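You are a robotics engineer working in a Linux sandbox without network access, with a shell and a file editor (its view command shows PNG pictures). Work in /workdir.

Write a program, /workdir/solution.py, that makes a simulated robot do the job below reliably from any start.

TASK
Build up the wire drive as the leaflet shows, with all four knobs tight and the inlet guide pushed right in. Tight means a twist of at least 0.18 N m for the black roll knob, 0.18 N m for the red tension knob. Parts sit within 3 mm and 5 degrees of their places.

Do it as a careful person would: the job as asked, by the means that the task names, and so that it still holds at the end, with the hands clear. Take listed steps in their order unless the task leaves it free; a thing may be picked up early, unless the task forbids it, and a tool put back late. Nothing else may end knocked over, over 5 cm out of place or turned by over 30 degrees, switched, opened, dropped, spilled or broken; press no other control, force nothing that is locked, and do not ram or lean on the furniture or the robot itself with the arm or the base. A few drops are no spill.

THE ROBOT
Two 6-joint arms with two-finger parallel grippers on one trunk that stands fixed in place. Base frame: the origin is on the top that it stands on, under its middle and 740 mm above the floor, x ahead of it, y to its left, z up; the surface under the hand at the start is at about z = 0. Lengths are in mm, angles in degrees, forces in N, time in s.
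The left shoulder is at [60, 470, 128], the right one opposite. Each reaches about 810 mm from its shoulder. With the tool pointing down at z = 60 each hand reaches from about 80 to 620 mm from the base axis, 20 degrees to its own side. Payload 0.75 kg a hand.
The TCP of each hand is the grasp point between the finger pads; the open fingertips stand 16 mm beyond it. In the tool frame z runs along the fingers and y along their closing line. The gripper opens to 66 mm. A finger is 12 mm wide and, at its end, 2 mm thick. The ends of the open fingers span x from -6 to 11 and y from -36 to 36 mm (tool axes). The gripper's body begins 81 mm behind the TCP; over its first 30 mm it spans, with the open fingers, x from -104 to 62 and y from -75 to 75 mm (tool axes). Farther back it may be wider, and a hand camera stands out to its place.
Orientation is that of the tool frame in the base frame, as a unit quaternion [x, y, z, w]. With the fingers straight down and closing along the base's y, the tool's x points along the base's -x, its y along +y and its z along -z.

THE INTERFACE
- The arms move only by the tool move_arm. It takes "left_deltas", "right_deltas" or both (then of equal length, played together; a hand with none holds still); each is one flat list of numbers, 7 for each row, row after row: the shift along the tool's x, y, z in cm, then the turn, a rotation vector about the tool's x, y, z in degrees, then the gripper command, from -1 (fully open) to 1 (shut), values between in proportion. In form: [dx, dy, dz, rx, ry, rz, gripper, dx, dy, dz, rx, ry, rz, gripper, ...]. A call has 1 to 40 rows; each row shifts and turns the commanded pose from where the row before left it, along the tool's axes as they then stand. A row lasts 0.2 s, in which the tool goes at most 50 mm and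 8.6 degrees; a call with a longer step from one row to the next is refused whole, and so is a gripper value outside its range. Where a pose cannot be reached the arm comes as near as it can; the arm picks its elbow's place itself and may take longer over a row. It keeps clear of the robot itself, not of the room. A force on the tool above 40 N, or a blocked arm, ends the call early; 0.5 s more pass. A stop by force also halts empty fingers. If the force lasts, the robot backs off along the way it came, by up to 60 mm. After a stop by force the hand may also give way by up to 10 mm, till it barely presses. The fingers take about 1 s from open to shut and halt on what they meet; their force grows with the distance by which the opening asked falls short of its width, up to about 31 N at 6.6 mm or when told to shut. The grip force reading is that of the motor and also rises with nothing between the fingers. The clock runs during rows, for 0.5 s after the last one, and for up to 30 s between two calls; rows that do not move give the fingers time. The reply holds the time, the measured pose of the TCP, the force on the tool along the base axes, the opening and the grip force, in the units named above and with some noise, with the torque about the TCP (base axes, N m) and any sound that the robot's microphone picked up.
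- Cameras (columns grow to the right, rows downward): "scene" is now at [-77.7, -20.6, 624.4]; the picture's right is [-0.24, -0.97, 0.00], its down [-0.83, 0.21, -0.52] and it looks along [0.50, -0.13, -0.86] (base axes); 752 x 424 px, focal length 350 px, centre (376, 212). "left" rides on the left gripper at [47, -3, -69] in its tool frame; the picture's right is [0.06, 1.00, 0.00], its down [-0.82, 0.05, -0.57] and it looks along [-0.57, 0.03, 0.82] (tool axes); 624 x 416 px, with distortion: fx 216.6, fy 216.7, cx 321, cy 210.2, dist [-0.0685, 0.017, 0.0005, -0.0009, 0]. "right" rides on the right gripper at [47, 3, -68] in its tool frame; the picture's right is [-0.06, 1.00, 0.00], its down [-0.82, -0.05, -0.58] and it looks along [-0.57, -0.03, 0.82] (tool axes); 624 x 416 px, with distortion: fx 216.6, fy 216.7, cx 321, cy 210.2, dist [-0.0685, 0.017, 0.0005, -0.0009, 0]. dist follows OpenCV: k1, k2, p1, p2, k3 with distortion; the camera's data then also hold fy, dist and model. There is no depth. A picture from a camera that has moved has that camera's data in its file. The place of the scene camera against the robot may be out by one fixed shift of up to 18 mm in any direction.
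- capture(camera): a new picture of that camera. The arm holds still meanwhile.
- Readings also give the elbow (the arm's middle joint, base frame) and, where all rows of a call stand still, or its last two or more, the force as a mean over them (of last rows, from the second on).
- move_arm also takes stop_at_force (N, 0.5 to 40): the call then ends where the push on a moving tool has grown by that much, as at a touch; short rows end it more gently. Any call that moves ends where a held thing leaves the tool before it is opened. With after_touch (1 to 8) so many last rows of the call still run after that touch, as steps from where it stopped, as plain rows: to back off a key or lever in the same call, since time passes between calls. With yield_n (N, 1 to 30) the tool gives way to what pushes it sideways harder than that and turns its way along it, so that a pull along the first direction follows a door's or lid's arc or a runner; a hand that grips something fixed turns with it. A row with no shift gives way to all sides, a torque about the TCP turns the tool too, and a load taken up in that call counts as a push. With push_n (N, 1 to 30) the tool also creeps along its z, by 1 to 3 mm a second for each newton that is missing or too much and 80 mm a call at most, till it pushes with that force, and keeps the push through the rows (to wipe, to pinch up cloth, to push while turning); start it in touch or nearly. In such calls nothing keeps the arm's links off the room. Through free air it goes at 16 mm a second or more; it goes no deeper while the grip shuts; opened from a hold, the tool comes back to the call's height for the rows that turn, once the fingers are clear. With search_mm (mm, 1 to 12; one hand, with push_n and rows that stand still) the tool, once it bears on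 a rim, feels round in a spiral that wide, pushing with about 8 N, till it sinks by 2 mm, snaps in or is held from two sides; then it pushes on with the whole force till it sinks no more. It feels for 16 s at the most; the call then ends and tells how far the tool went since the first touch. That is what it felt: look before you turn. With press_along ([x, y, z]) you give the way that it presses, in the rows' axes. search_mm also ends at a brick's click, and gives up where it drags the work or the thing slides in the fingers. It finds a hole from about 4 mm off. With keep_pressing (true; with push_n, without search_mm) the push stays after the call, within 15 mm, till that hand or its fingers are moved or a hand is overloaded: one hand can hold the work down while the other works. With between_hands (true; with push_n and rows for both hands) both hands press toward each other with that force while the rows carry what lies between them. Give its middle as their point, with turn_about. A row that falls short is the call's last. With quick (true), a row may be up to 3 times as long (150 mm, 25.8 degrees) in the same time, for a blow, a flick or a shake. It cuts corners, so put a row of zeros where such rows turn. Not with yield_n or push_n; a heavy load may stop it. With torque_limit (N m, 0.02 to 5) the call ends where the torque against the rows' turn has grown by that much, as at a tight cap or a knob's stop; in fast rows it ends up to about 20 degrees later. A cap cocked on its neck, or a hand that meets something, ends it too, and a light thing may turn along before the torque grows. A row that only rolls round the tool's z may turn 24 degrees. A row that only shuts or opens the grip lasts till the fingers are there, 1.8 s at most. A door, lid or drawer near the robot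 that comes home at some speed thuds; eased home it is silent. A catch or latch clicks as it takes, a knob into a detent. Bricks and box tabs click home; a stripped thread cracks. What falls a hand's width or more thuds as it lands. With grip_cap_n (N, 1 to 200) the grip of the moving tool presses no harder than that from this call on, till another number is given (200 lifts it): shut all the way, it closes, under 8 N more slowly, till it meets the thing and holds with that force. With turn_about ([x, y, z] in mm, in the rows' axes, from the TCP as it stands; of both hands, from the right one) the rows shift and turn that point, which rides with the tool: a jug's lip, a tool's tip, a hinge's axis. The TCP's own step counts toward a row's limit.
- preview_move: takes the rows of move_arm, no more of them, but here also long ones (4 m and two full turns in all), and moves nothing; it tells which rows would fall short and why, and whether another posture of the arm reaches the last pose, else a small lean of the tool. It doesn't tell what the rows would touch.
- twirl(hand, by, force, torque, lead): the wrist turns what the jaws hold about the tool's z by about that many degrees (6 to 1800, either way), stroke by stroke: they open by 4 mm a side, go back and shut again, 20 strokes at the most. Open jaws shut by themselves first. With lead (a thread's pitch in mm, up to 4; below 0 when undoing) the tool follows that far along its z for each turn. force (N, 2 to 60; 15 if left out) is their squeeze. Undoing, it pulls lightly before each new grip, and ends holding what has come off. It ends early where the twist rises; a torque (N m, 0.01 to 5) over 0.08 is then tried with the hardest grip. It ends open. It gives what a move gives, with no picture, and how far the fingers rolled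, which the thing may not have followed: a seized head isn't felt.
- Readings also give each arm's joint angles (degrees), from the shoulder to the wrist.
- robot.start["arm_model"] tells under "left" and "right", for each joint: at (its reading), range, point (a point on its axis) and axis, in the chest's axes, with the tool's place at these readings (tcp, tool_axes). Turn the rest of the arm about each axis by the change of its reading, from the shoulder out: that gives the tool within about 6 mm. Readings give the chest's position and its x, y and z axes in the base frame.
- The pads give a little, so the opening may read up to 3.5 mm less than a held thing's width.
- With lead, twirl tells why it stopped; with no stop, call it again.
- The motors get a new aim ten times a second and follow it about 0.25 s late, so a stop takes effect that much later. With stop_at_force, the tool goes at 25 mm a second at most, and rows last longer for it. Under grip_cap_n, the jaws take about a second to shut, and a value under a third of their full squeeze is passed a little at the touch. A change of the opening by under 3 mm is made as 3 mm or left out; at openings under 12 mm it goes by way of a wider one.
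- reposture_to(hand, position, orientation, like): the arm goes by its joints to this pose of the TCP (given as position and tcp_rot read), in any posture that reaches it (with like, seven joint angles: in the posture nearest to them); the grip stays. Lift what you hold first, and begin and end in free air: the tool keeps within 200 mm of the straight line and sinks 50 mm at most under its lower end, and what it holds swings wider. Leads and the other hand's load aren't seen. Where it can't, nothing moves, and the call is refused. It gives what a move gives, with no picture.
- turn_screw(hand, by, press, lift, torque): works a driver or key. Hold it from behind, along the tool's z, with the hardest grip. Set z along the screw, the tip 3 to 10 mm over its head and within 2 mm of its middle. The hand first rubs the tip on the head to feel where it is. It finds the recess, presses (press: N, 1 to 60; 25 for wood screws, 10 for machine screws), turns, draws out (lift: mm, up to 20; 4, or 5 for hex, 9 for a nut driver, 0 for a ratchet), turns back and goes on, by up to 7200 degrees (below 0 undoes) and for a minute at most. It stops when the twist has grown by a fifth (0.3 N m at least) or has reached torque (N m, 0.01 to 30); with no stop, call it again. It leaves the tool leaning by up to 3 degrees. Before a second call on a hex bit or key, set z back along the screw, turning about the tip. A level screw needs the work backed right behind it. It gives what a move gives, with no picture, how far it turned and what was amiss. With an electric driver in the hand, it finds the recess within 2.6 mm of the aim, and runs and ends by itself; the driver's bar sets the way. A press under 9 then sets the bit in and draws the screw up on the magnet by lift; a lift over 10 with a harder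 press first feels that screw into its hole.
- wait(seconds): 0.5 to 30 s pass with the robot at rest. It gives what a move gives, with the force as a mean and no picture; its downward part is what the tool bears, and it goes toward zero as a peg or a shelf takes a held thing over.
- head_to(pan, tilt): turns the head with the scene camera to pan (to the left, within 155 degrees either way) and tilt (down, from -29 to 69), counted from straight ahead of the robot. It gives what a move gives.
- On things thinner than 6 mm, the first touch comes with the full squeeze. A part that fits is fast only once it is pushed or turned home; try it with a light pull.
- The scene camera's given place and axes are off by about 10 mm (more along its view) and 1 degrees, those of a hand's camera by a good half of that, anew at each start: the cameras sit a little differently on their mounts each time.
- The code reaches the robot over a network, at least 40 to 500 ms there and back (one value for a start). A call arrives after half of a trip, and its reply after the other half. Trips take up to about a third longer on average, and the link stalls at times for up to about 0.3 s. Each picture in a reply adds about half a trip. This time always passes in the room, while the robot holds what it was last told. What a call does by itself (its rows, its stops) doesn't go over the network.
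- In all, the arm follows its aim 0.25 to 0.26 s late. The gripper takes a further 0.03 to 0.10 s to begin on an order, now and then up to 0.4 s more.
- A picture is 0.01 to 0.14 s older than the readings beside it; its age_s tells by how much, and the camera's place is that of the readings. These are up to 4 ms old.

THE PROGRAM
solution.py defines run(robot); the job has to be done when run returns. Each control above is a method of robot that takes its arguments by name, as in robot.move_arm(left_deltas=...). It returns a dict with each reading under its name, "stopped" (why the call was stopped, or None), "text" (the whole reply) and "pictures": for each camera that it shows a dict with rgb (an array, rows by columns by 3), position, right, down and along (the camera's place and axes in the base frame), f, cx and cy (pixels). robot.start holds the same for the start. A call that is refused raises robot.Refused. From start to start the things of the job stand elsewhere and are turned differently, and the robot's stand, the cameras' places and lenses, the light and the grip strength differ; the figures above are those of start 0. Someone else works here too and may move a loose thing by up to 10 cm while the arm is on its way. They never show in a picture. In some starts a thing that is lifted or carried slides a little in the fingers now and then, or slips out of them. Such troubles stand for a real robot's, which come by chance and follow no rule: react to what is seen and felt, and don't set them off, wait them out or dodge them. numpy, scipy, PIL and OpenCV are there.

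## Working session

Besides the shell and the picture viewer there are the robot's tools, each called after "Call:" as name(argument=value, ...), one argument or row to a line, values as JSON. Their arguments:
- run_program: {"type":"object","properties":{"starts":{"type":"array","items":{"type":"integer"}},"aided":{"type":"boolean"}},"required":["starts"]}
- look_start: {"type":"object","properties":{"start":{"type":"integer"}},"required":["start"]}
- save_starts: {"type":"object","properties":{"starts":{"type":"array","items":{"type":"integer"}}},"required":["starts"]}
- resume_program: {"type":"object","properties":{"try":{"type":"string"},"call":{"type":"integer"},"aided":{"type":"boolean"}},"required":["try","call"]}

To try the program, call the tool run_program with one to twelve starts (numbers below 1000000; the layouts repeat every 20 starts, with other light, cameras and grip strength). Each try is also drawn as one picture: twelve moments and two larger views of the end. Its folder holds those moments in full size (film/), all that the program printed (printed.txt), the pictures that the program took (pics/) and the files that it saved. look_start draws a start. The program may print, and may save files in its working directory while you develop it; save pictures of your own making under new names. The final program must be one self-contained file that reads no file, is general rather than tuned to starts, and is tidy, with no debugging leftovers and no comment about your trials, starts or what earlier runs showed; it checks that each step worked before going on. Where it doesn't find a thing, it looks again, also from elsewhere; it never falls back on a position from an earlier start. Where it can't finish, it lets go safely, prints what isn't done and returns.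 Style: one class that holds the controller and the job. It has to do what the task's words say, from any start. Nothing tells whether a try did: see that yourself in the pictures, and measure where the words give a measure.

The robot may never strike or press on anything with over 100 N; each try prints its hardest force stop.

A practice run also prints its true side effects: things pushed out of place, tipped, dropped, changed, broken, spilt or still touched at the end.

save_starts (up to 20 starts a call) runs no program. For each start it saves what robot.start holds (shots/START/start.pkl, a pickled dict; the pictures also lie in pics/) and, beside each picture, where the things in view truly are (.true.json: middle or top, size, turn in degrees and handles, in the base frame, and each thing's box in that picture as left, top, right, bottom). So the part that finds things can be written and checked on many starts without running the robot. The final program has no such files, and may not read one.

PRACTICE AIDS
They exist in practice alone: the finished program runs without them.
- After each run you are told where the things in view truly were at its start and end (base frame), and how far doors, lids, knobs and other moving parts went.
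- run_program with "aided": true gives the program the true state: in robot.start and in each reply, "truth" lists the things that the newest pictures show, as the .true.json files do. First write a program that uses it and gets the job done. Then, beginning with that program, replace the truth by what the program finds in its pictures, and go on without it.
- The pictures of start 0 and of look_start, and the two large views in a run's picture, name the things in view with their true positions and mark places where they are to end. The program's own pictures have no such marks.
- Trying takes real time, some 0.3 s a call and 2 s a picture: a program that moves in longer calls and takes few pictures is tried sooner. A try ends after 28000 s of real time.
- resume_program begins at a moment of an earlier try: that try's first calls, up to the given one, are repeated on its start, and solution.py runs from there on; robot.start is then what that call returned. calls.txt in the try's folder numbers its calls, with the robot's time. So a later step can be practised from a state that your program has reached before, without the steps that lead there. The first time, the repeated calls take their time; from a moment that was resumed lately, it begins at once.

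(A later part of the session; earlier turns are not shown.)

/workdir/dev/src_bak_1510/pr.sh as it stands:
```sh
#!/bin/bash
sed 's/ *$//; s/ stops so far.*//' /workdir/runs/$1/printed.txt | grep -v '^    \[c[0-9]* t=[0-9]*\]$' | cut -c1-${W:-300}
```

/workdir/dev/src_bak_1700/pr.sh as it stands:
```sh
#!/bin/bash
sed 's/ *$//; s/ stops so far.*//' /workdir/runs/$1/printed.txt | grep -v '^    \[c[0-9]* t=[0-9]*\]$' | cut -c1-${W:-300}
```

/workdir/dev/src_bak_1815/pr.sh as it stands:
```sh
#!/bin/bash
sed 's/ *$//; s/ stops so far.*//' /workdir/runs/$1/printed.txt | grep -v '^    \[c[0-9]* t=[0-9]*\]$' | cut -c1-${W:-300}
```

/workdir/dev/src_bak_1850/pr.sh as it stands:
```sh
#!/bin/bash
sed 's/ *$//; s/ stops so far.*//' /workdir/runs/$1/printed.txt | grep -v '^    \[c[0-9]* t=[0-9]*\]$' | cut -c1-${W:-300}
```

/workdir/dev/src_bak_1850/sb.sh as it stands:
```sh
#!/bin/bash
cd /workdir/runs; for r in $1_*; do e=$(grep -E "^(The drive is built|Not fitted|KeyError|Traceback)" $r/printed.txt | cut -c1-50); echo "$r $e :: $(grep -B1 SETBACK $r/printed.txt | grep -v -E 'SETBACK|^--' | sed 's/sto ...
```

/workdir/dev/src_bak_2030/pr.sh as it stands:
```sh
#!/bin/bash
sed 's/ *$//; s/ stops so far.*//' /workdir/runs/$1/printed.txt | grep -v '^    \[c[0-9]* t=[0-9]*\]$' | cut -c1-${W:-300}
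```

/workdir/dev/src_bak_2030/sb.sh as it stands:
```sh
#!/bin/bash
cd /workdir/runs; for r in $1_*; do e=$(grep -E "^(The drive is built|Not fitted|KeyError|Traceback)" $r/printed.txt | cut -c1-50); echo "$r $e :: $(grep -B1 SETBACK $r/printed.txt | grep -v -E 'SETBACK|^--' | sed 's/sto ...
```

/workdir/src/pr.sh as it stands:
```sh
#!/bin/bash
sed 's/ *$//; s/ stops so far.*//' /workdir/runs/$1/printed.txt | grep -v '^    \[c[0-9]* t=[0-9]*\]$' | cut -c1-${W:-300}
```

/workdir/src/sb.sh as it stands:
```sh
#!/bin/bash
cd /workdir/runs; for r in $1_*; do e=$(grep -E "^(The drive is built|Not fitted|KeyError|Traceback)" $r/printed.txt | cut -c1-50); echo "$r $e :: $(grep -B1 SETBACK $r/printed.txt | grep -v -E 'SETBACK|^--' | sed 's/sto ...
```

Call:
run_program(
  starts=[188,189,190,191,192,193,194,195,196,197,198,199],
)

```text
start 188: the program ran to its end; ended at 1372 s after 765 calls; force stops 0; side effects: none; picture: runs/037_start188/film.png
truly, at the start (base frame, mm): centre guide middle [198.0, 32.0, 17.0], turned -58.0 degrees; inlet guide middle [275.0, 179.0, 8.0], turned 54.0 degrees; drive gear middle [174.0, 179.0, 12.0], turned -36.0 degrees; blue feed roll middle [311.0, 271.0, 7.0], turned -111.0 degrees; pressure arm middle [410.0, -293.0, 14.0], turned -24.0 degrees; drive gear middle [257.0, 369.0, 12.0], turned -165.0 degrees; blue feed roll middle [361.0, 356.0, 7.0], turned -144.0 degrees; pressure arm middle [442.0, -104.0, 14.0], turned 109.0 degrees; black roll knob middle [368.0, -165.0, 10.0], turned 165.0 degrees; red tension knob middle [252.0, -93.0, 14.0], turned 24.0 degrees; black roll knob middle [296.0, -231.0, 10.0], turned 178.0 degrees; red tension knob middle [192.0, -242.0, 14.0], turned -90.0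 degrees; wire drive leaflet middle [652.0, -68.0, 133.0], turned -87.0 degrees
truly, at the end (base frame, mm): centre guide middle [340.0, 1.0, 67.0], turned 90.0 degrees; inlet guide middle [340.0, 93.0, 69.0], turned -167.0 degrees; drive gear middle [319.0, 40.0, 64.0], turned -136.0 degrees; blue feed roll middle [320.0, -40.0, 69.0], turned -56.0 degrees; pressure arm middle [369.0, 40.0, 64.0], turned -90.0 degrees; drive gear middle [320.0, -40.0, 64.0], turned -108.0 degrees; blue feed roll middle [319.0, 40.0, 69.0], turned 109.0 degrees; pressure arm middle [369.0, -39.0, 64.0], turned -91.0 degrees; black roll knob middle [320.0, -40.0, 85.0], turned -8.0 degrees; red tension knob middle [384.0, -63.0, 86.0], turned -160.0 degrees; black roll knob middle [319.0, 40.0, 85.0], turned -171.0 degrees; red tension knob middle [384.0, 63.0, 86.0], turned -149.0 degrees

start 189: the program ran to its end; ended at 1370 s after 792 calls; force stops 0; side effects: none; picture: runs/037_start189/film.png
truly, at the start (base frame, mm): centre guide middle [219.0, 286.0, 17.0], turned -37.0 degrees; inlet guide middle [288.0, 209.0, 8.0], turned 59.0 degrees; drive gear middle [343.0, 313.0, 12.0], turned -84.0 degrees; blue feed roll middle [177.0, 81.0, 7.0], turned -27.0 degrees; pressure arm middle [191.0, -127.0, 14.0], turned -37.0 degrees; drive gear middle [155.0, 346.0, 12.0], turned 5.0 degrees; blue feed roll middle [463.0, 146.0, 7.0], turned 92.0 degrees; pressure arm middle [566.0, -246.0, 14.0], turned 70.0 degrees; black roll knob middle [362.0, -152.0, 10.0], turned -107.0 degrees; red tension knob middle [303.0, -116.0, 14.0], turned -66.0 degrees; black roll knob middle [253.0, -260.0, 10.0], turned 82.0 degrees; red tension knob middle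 [162.0, -207.0, 14.0], turned -18.0 degrees; wire drive leaflet middle [656.0, 37.0, 133.0], turned -87.0 degrees
truly, at the end (base frame, mm): centre guide middle [340.0, 50.0, 67.0], turned -91.0 degrees; inlet guide middle [340.0, 143.0, 69.0], turned -4.0 degrees; drive gear middle [319.0, 90.0, 64.0], turned -165.0 degrees; blue feed roll middle [320.0, 10.0, 69.0], turned 43.0 degrees; pressure arm middle [369.0, 90.0, 64.0], turned -90.0 degrees; drive gear middle [320.0, 10.0, 64.0], turned 103.0 degrees; blue feed roll middle [319.0, 90.0, 69.0], turned 164.0 degrees; pressure arm middle [369.0, 11.0, 64.0], turned -91.0 degrees; black roll knob middle [319.0, 10.0, 85.0], turned 96.0 degrees; red tension knob middle [384.0, -13.0, 86.0], turned 118.0 degrees; black roll knob middle [319.0, 90.0, 85.0], turned 170.0 degrees; red tension knob middle [384.0, 113.0, 86.0], turned 76.0 degrees

start 190: the program ran to its end; ended at 1328 s after 726 calls; force stops 0; side effects: none; picture: runs/037_start190/film.png
truly, at the start (base frame, mm): centre guide middle [128.0, 231.0, 17.0], turned 179.0 degrees; inlet guide middle [323.0, 297.0, 8.0], turned 126.0 degrees; drive gear middle [148.0, 69.0, 12.0], turned 154.0 degrees; blue feed roll middle [121.0, 339.0, 7.0], turned 32.0 degrees; pressure arm middle [96.0, -291.0, 14.0], turned 87.0 degrees; drive gear middle [391.0, 357.0, 12.0], turned 135.0 degrees; blue feed roll middle [188.0, 198.0, 7.0], turned 120.0 degrees; pressure arm middle [344.0, -352.0, 14.0], turned 8.0 degrees; black roll knob middle [161.0, -24.0, 10.0], turned -86.0 degrees; red tension knob middle [222.0, -154.0, 14.0], turned -124.0 degrees; black roll knob middle [158.0, -159.0, 10.0], turned -39.0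 degrees; red tension knob middle [349.0, -146.0, 14.0], turned 28.0 degrees
truly, at the end (base frame, mm): centre guide middle [290.0, 50.0, 67.0], turned -90.0 degrees; inlet guide middle [290.0, 143.0, 69.0], turned -57.0 degrees; drive gear middle [270.0, 10.0, 64.0], turned -163.0 degrees; blue feed roll middle [270.0, 11.0, 69.0], turned 164.0 degrees; pressure arm middle [319.0, 10.0, 64.0], turned -90.0 degrees; drive gear middle [270.0, 90.0, 64.0], turned 42.0 degrees; blue feed roll middle [270.0, 90.0, 69.0], turned 164.0 degrees; pressure arm middle [319.0, 90.0, 64.0], turned -90.0 degrees; black roll knob middle [269.0, 90.0, 85.0], turned 158.0 degrees; red tension knob middle [334.0, 113.0, 86.0], turned -126.0 degrees; black roll knob middle [269.0, 10.0, 85.0], turned 34.0 degrees; red tension knob middle [334.0, -13.0, 86.0], turned -131.0 degrees; wire drive leaflet middle [596.0, 155.0, 133.0], turned -85.0 degrees

start 191: the program ran to its end; ended at 1346 s after 738 calls; force stops 0; side effects: none; picture: runs/037_start191/film.png
truly, at the start (base frame, mm): centre guide middle [361.0, 154.0, 17.0], turned 105.0 degrees; inlet guide middle [250.0, 275.0, 8.0], turned 76.0 degrees; drive gear middle [418.0, 369.0, 12.0], turned -104.0 degrees; blue feed roll middle [218.0, 65.0, 7.0], turned -91.0 degrees; pressure arm middle [471.0, -319.0, 14.0], turned -101.0 degrees; drive gear middle [185.0, -38.0, 12.0], turned -122.0 degrees; blue feed roll middle [283.0, 179.0, 7.0], turned -116.0 degrees; pressure arm middle [102.0, -179.0, 14.0], turned -118.0 degrees; black roll knob middle [456.0, -96.0, 10.0], turned 109.0 degrees; red tension knob middle [254.0, -186.0, 14.0], turned 153.0 degrees; black roll knob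 middle [402.0, -235.0, 10.0], turned 141.0 degrees; red tension knob middle [260.0, -293.0, 14.0], turned -73.0 degrees; wire drive leaflet middle [626.0, -3.0, 133.0], turned -92.0 degrees
truly, at the end (base frame, mm): centre guide middle [340.0, 0.0, 67.0], turned 89.0 degrees; inlet guide middle [340.0, 93.0, 69.0], turned -166.0 degrees; drive gear middle [320.0, 40.0, 64.0], turned 159.0 degrees; blue feed roll middle [320.0, -40.0, 69.0], turned 174.0 degrees; pressure arm middle [369.0, 40.0, 64.0], turned -89.0 degrees; drive gear middle [320.0, -40.0, 64.0], turned -171.0 degrees; blue feed roll middle [319.0, 40.0, 69.0], turned 133.0 degrees; pressure arm middle [369.0, -40.0, 64.0], turned -90.0 degrees; black roll knob middle [319.0, -40.0, 85.0], turned -56.0 degrees; red tension knob middle [384.0, 63.0, 86.0], turned 129.0 degrees; black roll knob middle [319.0, 40.0, 85.0], turned -140.0 degrees; red tension knob middle [384.0, -63.0, 86.0], turned -15.0 degrees

start 192: the program ran to its end; ended at 1487 s after 748 calls; force stops 0; side effects: none; picture: runs/037_start192/film.png
truly, at the start (base frame, mm): centre guide middle [80.0, 69.0, 17.0], turned 18.0 degrees; inlet guide middle [344.0, 288.0, 8.0], turned 96.0 degrees; drive gear middle [474.0, 147.0, 12.0], turned 136.0 degrees; blue feed roll middle [404.0, -175.0, 7.0], turned 39.0 degrees; pressure arm middle [130.0, -189.0, 14.0], turned -86.0 degrees; drive gear middle [321.0, 212.0, 12.0], turned 16.0 degrees; blue feed roll middle [167.0, 58.0, 7.0], turned 83.0 degrees; pressure arm middle [348.0, -336.0, 14.0], turned 12.0 degrees; black roll knob middle [237.0, -112.0, 10.0], turned 54.0 degrees; red tension knob middle [169.0, -70.0, 14.0], turned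 106.0 degrees; black roll knob middle [340.0, -236.0, 10.0], turned 16.0 degrees; red tension knob middle [233.0, -257.0, 14.0], turned -104.0 degrees; wire drive leaflet middle [656.0, -46.0, 133.0], turned -90.0 degrees
truly, at the end (base frame, mm): centre guide middle [340.0, 0.0, 67.0], turned -91.0 degrees; inlet guide middle [340.0, 93.0, 69.0], turned -174.0 degrees; drive gear middle [319.0, 40.0, 64.0], turned 46.0 degrees; blue feed roll middle [320.0, -39.0, 69.0], turned 114.0 degrees; pressure arm middle [369.0, 40.0, 64.0], turned -90.0 degrees; drive gear middle [320.0, -40.0, 64.0], turned -76.0 degrees; blue feed roll middle [319.0, 41.0, 69.0], turned 171.0 degrees; pressure arm middle [369.0, -40.0, 64.0], turned -90.0 degrees; black roll knob middle [319.0, 40.0, 85.0], turned 119.0 degrees; red tension knob middle [384.0, -63.0, 86.0], turned 162.0 degrees; black roll knob middle [320.0, -40.0, 85.0], turned -145.0 degrees; red tension knob middle [384.0, 63.0, 86.0], turned -131.0 degrees

start 193: the program ran to its end; ended at 1272 s after 693 calls; force stops 0; side effects: none; picture: runs/037_start193/film.png
truly, at the start (base frame, mm): centre guide middle [228.0, 126.0, 17.0], turned -86.0 degrees; inlet guide middle [282.0, 114.0, 8.0], turned 87.0 degrees; drive gear middle [148.0, -125.0, 12.0], turned -100.0 degrees; blue feed roll middle [70.0, 110.0, 7.0], turned -141.0 degrees; pressure arm middle [358.0, -224.0, 14.0], turned -18.0 degrees; drive gear middle [277.0, 210.0, 12.0], turned 147.0 degrees; blue feed roll middle [513.0, 253.0, 7.0], turned -32.0 degrees; pressure arm middle [460.0, -376.0, 14.0], turned 161.0 degrees; black roll knob middle [229.0, -275.0, 10.0], turned -98.0 degrees; red tension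 knob middle [253.0, -188.0, 14.0], turned 129.0 degrees; black roll knob middle [281.0, -326.0, 10.0], turned -97.0 degrees; red tension knob middle [137.0, -264.0, 14.0], turned 66.0 degrees; wire drive leaflet middle [553.0, -24.0, 133.0], turned -90.0 degrees
truly, at the end (base frame, mm): centre guide middle [290.0, -50.0, 67.0], turned -91.0 degrees; inlet guide middle [290.0, 43.0, 69.0], turned -13.0 degrees; drive gear middle [270.0, -90.0, 64.0], turned -142.0 degrees; blue feed roll middle [270.0, -89.0, 69.0], turned -78.0 degrees; pressure arm middle [319.0, -90.0, 64.0], turned -89.0 degrees; drive gear middle [269.0, -10.0, 64.0], turned 51.0 degrees; blue feed roll middle [269.0, -9.0, 69.0], turned -16.0 degrees; pressure arm middle [319.0, -9.0, 64.0], turned -91.0 degrees; black roll knob middle [270.0, -10.0, 85.0], turned 112.0 degrees; red tension knob middle [334.0, -113.0, 86.0], turned -94.0 degrees; black roll knob middle [270.0, -90.0, 85.0], turned 106.0 degrees; red tension knob middle [334.0, 13.0, 86.0], turned -92.0 degrees

start 194: the program ran to its end; ended at 1493 s after 748 calls; force stops 0; side effects: none; picture: runs/037_start194/film.png
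truly, at the start (base frame, mm): centre guide middle [100.0, 93.0, 17.0], turned -85.0 degrees; inlet guide middle [305.0, 249.0, 8.0], turned 83.0 degrees; drive gear middle [507.0, 308.0, 12.0], turned 154.0 degrees; blue feed roll middle [472.0, 53.0, 7.0], turned -129.0 degrees; pressure arm middle [401.0, -401.0, 14.0], turned -123.0 degrees; drive gear middle [373.0, 146.0, 12.0], turned -37.0 degrees; blue feed roll middle [371.0, 234.0, 7.0], turned 61.0 degrees; pressure arm middle [65.0, -190.0, 14.0], turned -177.0 degrees; black roll knob middle [394.0, -148.0, 10.0], turned 42.0 degrees; red tension knob middle [235.0, -164.0, 14.0], turned 112.0 degrees; black roll knob middle [300.0, -193.0, 10.0], turned -52.0 degrees; red tension knob middle [170.0, -214.0, 14.0], turned 48.0 degrees; wire drive leaflet middle [620.0, -54.0, 133.0], turned -92.0 degrees
truly, at the end (base frame, mm): centre guide middle [340.0, 0.0, 67.0], turned 89.0 degrees; inlet guide middle [340.0, 93.0, 69.0], turned -166.0 degrees; drive gear middle [320.0, -40.0, 64.0], turned 74.0 degrees; blue feed roll middle [320.0, -40.0, 69.0], turned -146.0 degrees; pressure arm middle [369.0, 40.0, 64.0], turned -91.0 degrees; drive gear middle [320.0, 40.0, 64.0], turned -132.0 degrees; blue feed roll middle [320.0, 40.0, 69.0], turned -31.0 degrees; pressure arm middle [369.0, -40.0, 64.0], turned -90.0 degrees; black roll knob middle [320.0, -40.0, 85.0], turned -118.0 degrees; red tension knob middle [384.0, -63.0, 86.0], turned -57.0 degrees; black roll knob middle [319.0, 40.0, 85.0], turned 12.0 degrees; red tension knob middle [384.0, 63.0, 86.0], turned 18.0 degrees

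start 195: the program ran to its end; ended at 1343 s after 719 calls; force stops 0; side effects: none; picture: runs/037_start195/film.png
truly, at the start (base frame, mm): centre guide middle [215.0, 5.0, 17.0], turned -45.0 degrees; inlet guide middle [235.0, 288.0, 8.0], turned 107.0 degrees; drive gear middle [253.0, 147.0, 12.0], turned -168.0 degrees; blue feed roll middle [352.0, 182.0, 7.0], turned 159.0 degrees; pressure arm middle [453.0, -201.0, 14.0], turned -38.0 degrees; drive gear middle [588.0, 208.0, 12.0], turned 25.0 degrees; blue feed roll middle [154.0, -60.0, 7.0], turned 144.0 degrees; pressure arm middle [415.0, -372.0, 14.0], turned 78.0 degrees; black roll knob middle [252.0, -132.0, 10.0], turned 168.0 degrees; red tension knob middle [301.0, -151.0, 14.0], turned 94.0 degrees; black roll knob middle [294.0, -235.0, 10.0], turned -99.0 degrees; red tension knob middle [232.0, -311.0, 14.0], turned -74.0 degrees; wire drive leaflet middle [631.0, -100.0, 133.0], turned -86.0 degrees
truly, at the end (base frame, mm): centre guide middle [340.0, 0.0, 67.0], turned 90.0 degrees; inlet guide middle [340.0, 93.0, 69.0], turned -12.0 degrees; drive gear middle [319.0, 40.0, 64.0], turned 110.0 degrees; blue feed roll middle [319.0, 40.0, 69.0], turned 58.0 degrees; pressure arm middle [369.0, 40.0, 64.0], turned -91.0 degrees; drive gear middle [319.0, -40.0, 64.0], turned -36.0 degrees; blue feed roll middle [319.0, -40.0, 69.0], turned 99.0 degrees; pressure arm middle [369.0, -39.0, 64.0], turned -91.0 degrees; black roll knob middle [320.0, -40.0, 85.0], turned -9.0 degrees; red tension knob middle [384.0, 63.0, 86.0], turned 90.0 degrees; black roll knob middle [320.0, 40.0, 85.0], turned -19.0 degrees; red tension knob middle [384.0, -63.0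, 86.0], turned 58.0 degrees

start 196: the program ran to its end; ended at 1312 s after 722 calls; force stops 0; side effects: none; picture: runs/037_start196/film.png
truly, at the start (base frame, mm): centre guide middle [284.0, 217.0, 17.0], turned -90.0 degrees; inlet guide middle [223.0, 288.0, 8.0], turned 80.0 degrees; drive gear middle [312.0, 327.0, 12.0], turned 74.0 degrees; blue feed roll middle [229.0, 41.0, 7.0], turned -174.0 degrees; pressure arm middle [204.0, -51.0, 14.0], turned -90.0 degrees; drive gear middle [378.0, 157.0, 12.0], turned -35.0 degrees; blue feed roll middle [99.0, 20.0, 7.0], turned -108.0 degrees; pressure arm middle [544.0, -350.0, 14.0], turned 142.0 degrees; black roll knob middle [399.0, -181.0, 10.0], turned -45.0 degrees; red tension knob middle [247.0, -180.0, 14.0], turned -145.0 degrees; black roll knob middle [406.0, -305.0, 10.0], turned -85.0 degrees; red tension knob middle [147.0, -219.0, 14.0], turned -66.0 degrees; wire drive leaflet middle [596.0, -53.0, 133.0], turned -99.0 degrees
truly, at the end (base frame, mm): centre guide middle [340.0, 0.0, 67.0], turned 90.0 degrees; inlet guide middle [340.0, 93.0, 69.0], turned -163.0 degrees; drive gear middle [319.0, 40.0, 64.0], turned -20.0 degrees; blue feed roll middle [320.0, 40.0, 69.0], turned 108.0 degrees; pressure arm middle [369.0, 41.0, 64.0], turned -91.0 degrees; drive gear middle [319.0, -40.0, 64.0], turned -127.0 degrees; blue feed roll middle [320.0, -39.0, 69.0], turned -47.0 degrees; pressure arm middle [369.0, -40.0, 64.0], turned -90.0 degrees; black roll knob middle [320.0, -40.0, 85.0], turned 154.0 degrees; red tension knob middle [384.0, -63.0, 86.0], turned 49.0 degrees; black roll knob middle [319.0, 40.0, 85.0], turned -5.0 degrees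; red tension knob middle [384.0, 63.0, 86.0], turned -98.0 degrees

start 197: the program ran to its end; ended at 1393 s after 784 calls; force stops 0; side effects: none; picture: runs/037_start197/film.png
truly, at the start (base frame, mm): centre guide middle [186.0, 73.0, 17.0], turned 177.0 degrees; inlet guide middle [326.0, 93.0, 8.0], turned 91.0 degrees; drive gear middle [92.0, -77.0, 12.0], turned -27.0 degrees; blue feed roll middle [152.0, -159.0, 7.0], turned 18.0 degrees; pressure arm middle [479.0, -30.0, 14.0], turned -163.0 degrees; drive gear middle [146.0, 210.0, 12.0], turned -149.0 degrees; blue feed roll middle [414.0, 212.0, 7.0], turned 132.0 degrees; pressure arm middle [404.0, -389.0, 14.0], turned 110.0 degrees; black roll knob middle [366.0, -266.0, 10.0], turned 62.0 degrees; red tension knob middle [204.0, -277.0, 14.0], turned 89.0 degrees; black roll knob middle [223.0, -341.0, 10.0], turned -84.0 degrees; red tension knob middle [157.0, -297.0, 14.0], turned -37.0 degrees; wire drive leaflet middle [655.0, -60.0, 133.0], turned -91.0 degrees
truly, at the end (base frame, mm): centre guide middle [340.0, -100.0, 67.0], turned 90.0 degrees; inlet guide middle [340.0, -7.0, 69.0], turned -57.0 degrees; drive gear middle [319.0, -140.0, 64.0], turned -99.0 degrees; blue feed roll middle [319.0, -60.0, 69.0], turned -116.0 degrees; pressure arm middle [369.0, -139.0, 64.0], turned -91.0 degrees; drive gear middle [319.0, -60.0, 64.0], turned -47.0 degrees; blue feed roll middle [319.0, -140.0, 69.0], turned 136.0 degrees; pressure arm middle [369.0, -59.0, 64.0], turned -91.0 degrees; black roll knob middle [320.0, -60.0, 85.0], turned 169.0 degrees; red tension knob middle [384.0, -37.0, 86.0], turned -80.0 degrees; black roll knob middle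 [320.0, -140.0, 85.0], turned 107.0 degrees; red tension knob middle [384.0, -163.0, 86.0], turned 113.0 degrees

start 198: the program ran to its end; ended at 1445 s after 711 calls; force stops 0; side effects: none; picture: runs/037_start198/film.png
truly, at the start (base frame, mm): centre guide middle [272.0, 76.0, 17.0], turned -56.0 degrees; inlet guide middle [163.0, 99.0, 8.0], turned 69.0 degrees; drive gear middle [88.0, 164.0, 12.0], turned -71.0 degrees; blue feed roll middle [503.0, -63.0, 7.0], turned 178.0 degrees; pressure arm middle [440.0, -293.0, 14.0], turned -8.0 degrees; drive gear middle [160.0, 30.0, 12.0], turned -178.0 degrees; blue feed roll middle [390.0, 127.0, 7.0], turned -93.0 degrees; pressure arm middle [260.0, -467.0, 14.0], turned -171.0 degrees; black roll knob middle [254.0, -228.0, 10.0], turned -74.0 degrees; red tension knob middle [183.0, -213.0, 14.0], turned 87.0 degrees; black roll knob middle [455.0, -382.0, 10.0], turned -89.0 degrees; red tension knob middle [281.0, -353.0, 14.0], turned -9.0 degrees; wire drive leaflet middle [665.0, -156.0, 133.0], turned -90.0 degrees
truly, at the end (base frame, mm): centre guide middle [340.0, -100.0, 67.0], turned 90.0 degrees; inlet guide middle [340.0, -7.0, 69.0], turned -148.0 degrees; drive gear middle [320.0, -140.0, 64.0], turned 75.0 degrees; blue feed roll middle [319.0, -59.0, 69.0], turned -124.0 degrees; pressure arm middle [369.0, -59.0, 64.0], turned -91.0 degrees; drive gear middle [319.0, -60.0, 64.0], turned 105.0 degrees; blue feed roll middle [320.0, -139.0, 69.0], turned -86.0 degrees; pressure arm middle [369.0, -140.0, 64.0], turned -90.0 degrees; black roll knob middle [320.0, -60.0, 85.0], turned 113.0 degrees; red tension knob middle [384.0, -37.0,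 86.0], turned -75.0 degrees; black roll knob middle [320.0, -140.0, 85.0], turned 107.0 degrees; red tension knob middle [384.0, -163.0, 86.0], turned 176.0 degrees

start 199: the program ran to its end; ended at 1475 s after 719 calls; force stops 0; side effects: none; picture: runs/037_start199/film.png
truly, at the start (base frame, mm): centre guide middle [186.0, 1.0, 17.0], turned -22.0 degrees; inlet guide middle [99.0, 30.0, 8.0], turned 60.0 degrees; drive gear middle [418.0, -35.0, 12.0], turned 105.0 degrees; blue feed roll middle [134.0, -78.0, 7.0], turned -114.0 degrees; pressure arm middle [423.0, -447.0, 14.0], turned -137.0 degrees; drive gear middle [258.0, 159.0, 12.0], turned -22.0 degrees; blue feed roll middle [366.0, 52.0, 7.0], turned -63.0 degrees; pressure arm middle [49.0, -236.0, 14.0], turned 173.0 degrees; black roll knob middle [263.0, -293.0, 10.0], turned -32.0 degrees; red tension knob middle [125.0, -159.0, 14.0], turned -41.0 degrees; black roll knob middle [177.0, -243.0, 10.0], turned -72.0 degrees; red tension knob middle [258.0, -420.0, 14.0], turned 16.0 degrees; wire drive leaflet middle [603.0, -151.0, 133.0], turned -89.0 degrees
truly, at the end (base frame, mm): centre guide middle [290.0, -100.0, 67.0], turned -90.0 degrees; inlet guide middle [290.0, -7.0, 69.0], turned -77.0 degrees; drive gear middle [270.0, -60.0, 64.0], turned 164.0 degrees; blue feed roll middle [269.0, -140.0, 69.0], turned 139.0 degrees; pressure arm middle [319.0, -59.0, 64.0], turned -91.0 degrees; drive gear middle [269.0, -140.0, 64.0], turned -8.0 degrees; blue feed roll middle [270.0, -60.0, 69.0], turned -4.0 degrees; pressure arm middle [319.0, -140.0, 64.0], turned -90.0 degrees; black roll knob middle [269.0, -60.0, 85.0], turned 168.0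 degrees; red tension knob middle [334.0, -163.0, 86.0], turned 107.0 degrees; black roll knob middle [270.0, -140.0, 85.0], turned 125.0 degrees; red tension knob middle [334.0, -37.0, 86.0], turned -150.0 degrees; wire drive leaflet middle [603.0, -151.0, 133.0], turned -89.0 degrees
```

```bash
cd /workdir/src; ./sb.sh 037; ls /workdir/runs/037_start188; W=220 ./pr.sh 037_start188 | tail -40
```

```text
037_start188 The drive is built. ::  1 feed roll: the fingers did not get hold of the part; drops 0 tw 0.31 0.35 0.30 0.32 
037_start189 The drive is built. ::  drops 0 tw 0.34 0.39 0.37 0.36 
037_start190 The drive is built. ::  drops 0 tw 0.33 0.33 0.42 0.35 
037_start191 The drive is built. ::  drops 0 tw 0.36 0.38 0.36 0.36 
037_start192 The drive is built. ::  drops 0 tw 0.34 0.38 0.36 0.36 
037_start193 The drive is built. ::  drops 0 tw 0.34 0.38 0.41 0.37 
037_start194 The drive is built. ::  drops 0 tw 0.41 0.36 0.36 0.38 
037_start195 The drive is built. ::  drops 0 tw 0.41 0.37 0.42 0.39 
037_start196 The drive is built. ::  drops 0 tw 0.34 0.32 0.37 0.28 
037_start197 The drive is built. ::  1 red knob: the fingers slipped on the knob; drops 0 tw 0.30 0.33 0.31 0.27 
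037_start198 The drive is built. ::  drops 0 tw 0.32 0.31 0.28 0.35 
037_start199 The drive is built. ::  drops 0 tw 0.38 0.35 0.34 0.30 
calls.txt
film
film.png
log.pkl
pics
printed.txt
solution.py
  #117 at grasp [-0.79  0.3  -0.31 -0.02  1.09 -0.05]
  #117 stroke roll 165 [-2.4, -2.0, 0.0] 25.4 20.1 drift 0.4
  #118 seated 4.1 share 0.74
  #118 at grasp [-0.08 -0.34 -2.39  0.17  1.28 -0.31]
  #118 stroke roll 165 [-1.1, -1.7, 0.8] 25.4 20.1 drift 0.6
  #119 seated 3.0 share 0.76
  #119 at grasp [-0.19  0.27  0.05 -0.24 -0.17  0.21]
  #119 stroke roll 164 [2.5, 4.1, -2.1] 25.8 20.5 drift 0.4
  #120 seated 2.0 share 0.73
  #120 at grasp [-0.44  0.76  2.09 -0.1  -0.24  0.27]
  #120 stroke roll 164 [4.4, 3.9, -4.2] 26.0 19.7 drift 0.8
  #121 seated 0.7 share 0.71
  #121 at grasp [ 0.38 -0.79 -1.26 -0.01 -0.09 -0.35]
    [c715 t=1282] row 18 (right hand): the torque grew by the amount asked
  #121 stroke roll 64 [-1.1, -1.6, -0.4] 25.2 19.9 drift 1.2
  #121   twist 0.16 roll 66 drift 0.0
  #121   twist 0.21 roll 69 drift 0.0
  #121   twist 0.32 roll 73 drift 0.0
  #121   twist 0.32 roll 77 drift 0.5
  #121   twist 0.30 roll 81 drift 1.3
  #121   twist 0.24 roll 85 drift 2.2
  #121 == STEP inlet guide [ 0. 98. 61.] t=1296
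  #121 plan left inlet guide cost 1.1 fit tilt 15 [285.26 205.01  18.77] [337.16 123.42  78.63]
  #122 loose [('inlet guide', array([273.05, 188.94,  -0.25]), -35, 0.82)]
  #122 at grasp [ 0.34  0.17  0.12  0.2  -0.14 -0.32]
  #123 held inlet guide share 0.90 [ 0.42  0.09  0.33 -0.14 -0.22  0.09] w 17.2
  #124 held inlet guide share 0.93 [ 0.14 -0.01 -0.09 -0.   -0.57  0.01] w 17.2
  #125 held inlet guide share 0.91 [ 0.09 -0.03 -0.13  0.   -0.36 -0.02] w 17.2
  #125 lined [-1.22 31.01  1.46  0.2   0.36  0.07] 1.8
  #125 lined [ 0.3  30.9  -0.42  0.11 -0.05 -0.06] 0.5
    [c751 t=1348] the left: [-0.4, -4.6, 1.0]
  #126 held inlet guide share 0.92 [-4.46 -0.21 -0.92 -0.19  1.63  0.09] w 17.2
  #126 pressed [-0.43 -0.38  1.01  0.85  3.72  1.47] [-0.2, 13.0, 1.5]
  #127 held inlet guide share 0.89 [-0.8  -0.14 -0.4  -0.25 -0.3   0.22] w 17.2
  #127 worked 14 [-0.28 -0.33  1.02  1.32  3.91  1.28] [-2.6, 17.1, -0.9]
  #128 held inlet guide share 0.92 [-0.14 -0.04 -0.03 -0.25  0.04  0.32] w 17.2
  #128 worked 20 [-0.24 -0.25  0.9   1.78  4.36  0.66] [-7.1, 26.2, 2.5]
  #129 seated 0.5 share 0.86
The drive is built.
END
```

View /workdir/runs/037_start199/film.png

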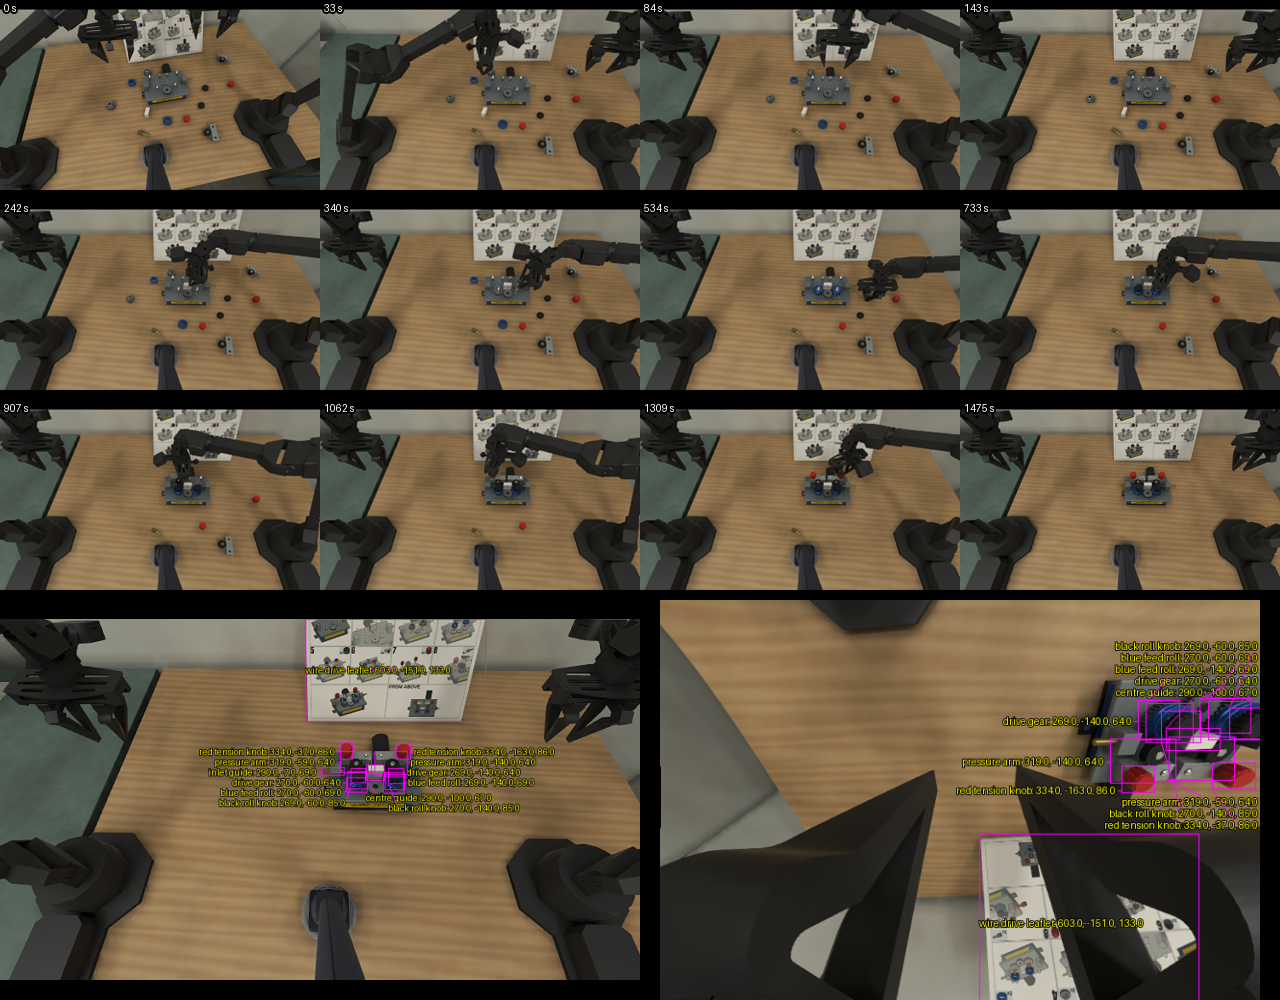

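```bash
cd /workdir/src; W=220 ./pr.sh 037_start188 | grep -n -B14 -A22 'did not get hold'; echo ------; W=220 ./pr.sh 037_start197 | grep -B22 -A40 'slipped on'
```

```text
58-  #46 held feed roll share 0.90 [-0.   -0.05 -0.02 -0.02  0.07  0.01] w 39.1
59-  #46 drive left share 0.79 wide 0.79 [-0.05 -0.09  0.05 -0.07  0.03 -0.01]
60-  #47 held feed roll share 0.90 [ 0.02  0.04 -0.09 -0.08  0.01  0.03] w 39.1
61-  #47 lined [ 0.77 -1.55 13.53 -0.22  0.21 -0.19] 1.7
62-  #47 lined [ 1.51 -0.3  14.6   0.08 -0.51  0.05] 1.5
63-  #47 lined [ 0.31 -0.09 14.59  0.02 -0.01  0.16] 0.3
64-    [c208 t=379] row 2 (left hand): SANK the left: [-0.8, 1.2, -0.6]
65-  #48 held feed roll share 0.79 [ 0.11 -0.02 -2.33 -0.3  -0.16  0.13] w 38.9
66-  #48 pressed [-0.12 -0.92  0.25  0.94 -1.67 -0.59] [-2.4, 3.6, -1.3]
67-  #49 seated -0.9 share 0.96
68-  #49 == STEP feed roll [-20.5 -40.   63. ] t=386
69-  #49 plan left feed roll cost 1.8 fit tilt 12 [303.56 275.22  20.16] [319.29 -33.5   81.17]
70-  #50 loose [('feed roll', array([305.51, 277.04,  -1.96]), 0, 0.73)]
71-  #50 at grasp [ 0.41  0.29 -0.64  0.14 -0.06  0.15]
72:feed roll: the fingers did not get hold of the part
73-  #50 SETBACK
74-  #50 plan left feed roll cost 1.8 fit tilt 12 [305.42 276.99  18.42] [319.29 -33.5   81.17]
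75-  #51 loose []
76-  #52 survey set() [('pressur', 411.0, -292.0, 0.87), ('pressur', 427.0, -115.0, 0.59), ('black k', 285.0, -242.0, 0.84), ('black k', 362.0, -173.0, 0.79), ('red kno', 175.0, -254.0, 0.75), ('inlet g', 269.0, 197.0, 0.7)
77-  #52 plan left feed roll cost 1.9 fit tilt 12 [203.74 285.09  20.39] [319.29 -33.5   81.17]
78-  #53 loose [('feed roll', array([212.23, 272.26,  -1.21]), 0, 0.7)]
79-  #53 at grasp [ 0.3  -0.18  0.11 -0.29 -0.06  0.09]
80-  #54 held feed roll share 0.79 [ 0.09  0.18  0.19  0.05 -1.16 -0.04] w 39.3
81-  #55 held feed roll share 0.91 [ 0.05 -0.03  0.21 -0.14  0.14  0.06] w 39.3
82-  #55 drive left share 0.75 wide 0.76 [ 0.05 -0.05 -0.01 -0.06 -0.02 -0.03]
83-  #56 held feed roll share 0.88 [ 0.03 -0.05 -0.14 -0.3   0.02  0.14] w 39.3
84-  #56 lined [ 0.23  0.86 12.07  0.11  0.08  0.2 ] 0.9
85-  #56 lined [ 0.54 -1.02 13.91 -0.12 -0.16  0.01] 1.2
86-  #56 lined [ 0.72 -1.71 12.   -0.26 -0.16 -0.34] 1.9
87-  #56 lined [-0.45  0.5   7.57  0.21 -0.   -0.33] 0.7
88-    [c272 t=487] the left: [0.2, -0.7, -1.6]
89-  #57 held feed roll share 0.83 [ 0.46 -0.16 -2.28 -0.29 -0.02  0.14] w 38.9
90-  #57 pressed [ 0.17  0.49 -1.22  0.54 -0.68 -1.49] [-10.0, 11.7, 9.6]
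91-  #58 seated -0.7 share 0.94
92-  #58 == STEP black knob [-20.5  40.   75. ] t=494
93-  #58 plan right black knob cost 5.0 STAGE tilt 0 [ 284.96 -242.05   24.71] [220.    0.   24.5]
94-  #59 loose [('black knob', array([ 293.79, -225.58,   -0.06]), 0, 0.85)]
------
  #97 stroke roll 165 [-4.0, -6.0, -1.0] 25.5 22.7 drift 0.8
  #98 seated 5.8 share 0.71
  #98 at grasp [ 0.54 -0.48 -1.77  0.03  0.08 -0.04]
  #98 stroke roll 165 [6.7, 7.5, -0.7] 25.2 22.8 drift 1.3
  #99 seated 4.4 share 0.69
  #99 at grasp [-0.06 -0.52 -1.93 -0.13  0.3   0.07]
  #99 stroke roll 164 [4.0, 5.8, -0.3] 25.3 22.5 drift 1.0
  #100 seated 3.7 share 0.66
  #100 at grasp [-0.61  0.01  0.43  0.17 -0.61 -0.06]
  #100 stroke roll 165 [-1.9, -3.6, 1.4] 25.8 22.4 drift 1.2
  #101 seated 2.2 share 0.66
  #101 at grasp [ 0.19 -0.72  0.2   0.17 -0.01 -0.11]
  #101 stroke roll 165 [3.5, 3.7, -0.1] 26.0 23.2 drift 0.9
  #102 seated 1.4 share 0.70
  #102 at grasp [ 0.06 -0.51  0.5   0.1   0.32 -0.26]
    [c599 t=1068] row 19 (right hand): the torque grew by the amount asked
  #102 stroke roll 72 [0.8, 1.0, 3.1] 25.3 23.0 drift 1.6
  #102   twist 0.14 roll 74 drift 0.0
  #102   twist 0.18 roll 78 drift 0.0
  #102   twist 0.24 roll 81 drift 0.4
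  #102   twist 0.26 roll 85 drift 0.9
  #102   twist 0.25 roll 89 drift 1.8
red knob: the fingers slipped on the knob
  #102 SETBACK
  #103 seated 1.1 share 0.64
  #104 seated 1.5 share 0.60
  #104 at grasp [ 1.25 -1.12 -2.44  0.34  0.25 -0.2 ]
    [c633 t=1121] row 2 (right hand): the torque grew by the amount asked
  #104 stroke roll -157 [-0.4, 0.1, -0.5] 25.3 23.3 drift 0.9
  #104   twist 0.22 roll -156 drift 0.1
  #104   twist 0.27 roll -153 drift 0.1
  #104   twist 0.31 roll -149 drift 0.4
  #104   twist 0.12 roll -144 drift 1.4
  #104 == STEP red knob [ 44. -63.  72.] t=1132
  #104 plan right red knob cost 5.8 STAGE tilt 15 [ 160.47 -294.94   23.98] [220.   -52.45  24.35]
  #105 loose [('red knob', array([ 153.49, -299.42,    0.03]), 0, 0.55)]
  #105 at grasp [ 0.18 -0.26  0.65  0.1   0.2   0.01]
  #106 held red knob share 0.53 [-0.05  0.03 -0.21 -0.03  0.1   0.02] w 25.8
  #106 set down [219.63 -59.64  -0.01  -0.12   0.42  90.49] [0.7, 2.1, 8.9]
  #107 loose [('red knob', array([219.72, -59.73,   0.02]), 90, 0.53)]
  #107 plan right red knob cost 0.7 fit tilt 0 [219.72 -59.73  25.52] [ 380.35 -163.94   95.78]
  #108 loose [('red knob', array([219.84, -59.44,   0.02]), 0, 0.62)]
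  #108 at grasp [-0.48  0.35 -0.24 -0.07 -0.32 -0.17]
  #109 held red knob share 0.74 [ 0.14  0.03  0.59 -0.2   0.08  0.01] w 25.8
  #110 held red knob share 0.74 [-0.13 -0.01  0.24  0.04  0.09 -0.  ] w 25.8
  #111 held red knob share 0.75 [ 0.03  0.02 -0.12  0.03  0.05  0.  ] w 25.8
  #111 lined [-1.16  0.23 10.81 -0.01  0.02  0.1 ] 1.2
  #111 lined [ 0.62  0.42  9.7  -0.13  0.04 -0.1 ] 0.8
  #112 held red knob share 0.71 [ 0.22 -0.03 -0.   -0.1   0.07  0.  ] w 25.8
  #112 pressed [-0.22  0.51  7.31 -0.11  0.46 -0.05] [0.9, 1.8, 5.9]
  #112 pulled 0.3 [2.4, 3.6, -6.9]
  #113 seated 6.2 share 0.62
  #113 at grasp [ 0.03  0.08 -1.4  -0.12 -0.49 -0.06]
  #113 stroke roll 165 [4.2, 4.3, -0.4] 25.8 23.3 drift 0.9
  #114 seated 5.3 share 0.65
  #114 at grasp [-0.35  0.21  0.77 -0.02 -0.25 -0.11]
  #114 stroke roll 165 [-1.8, -3.0, 2.4] 26.0 23.1 drift 1.3
  #115 seated 4.2 share 0.62
  #115 at grasp [ 0.31  0.19 -1.79 -0.17  0.09  0.12]
  #115 stroke roll 165 [2.6, 2.8, -4.9] 25.3 22.8 drift 0.6
  #116 seated 3.4 share 0.69
  #116 at grasp [-0.02 -0.1   0.39  0.42  0.02 -0.04]
  #116 stroke roll 165 [5.9, 4.7, -0.9] 25.3 23.1 drift 0.7
```

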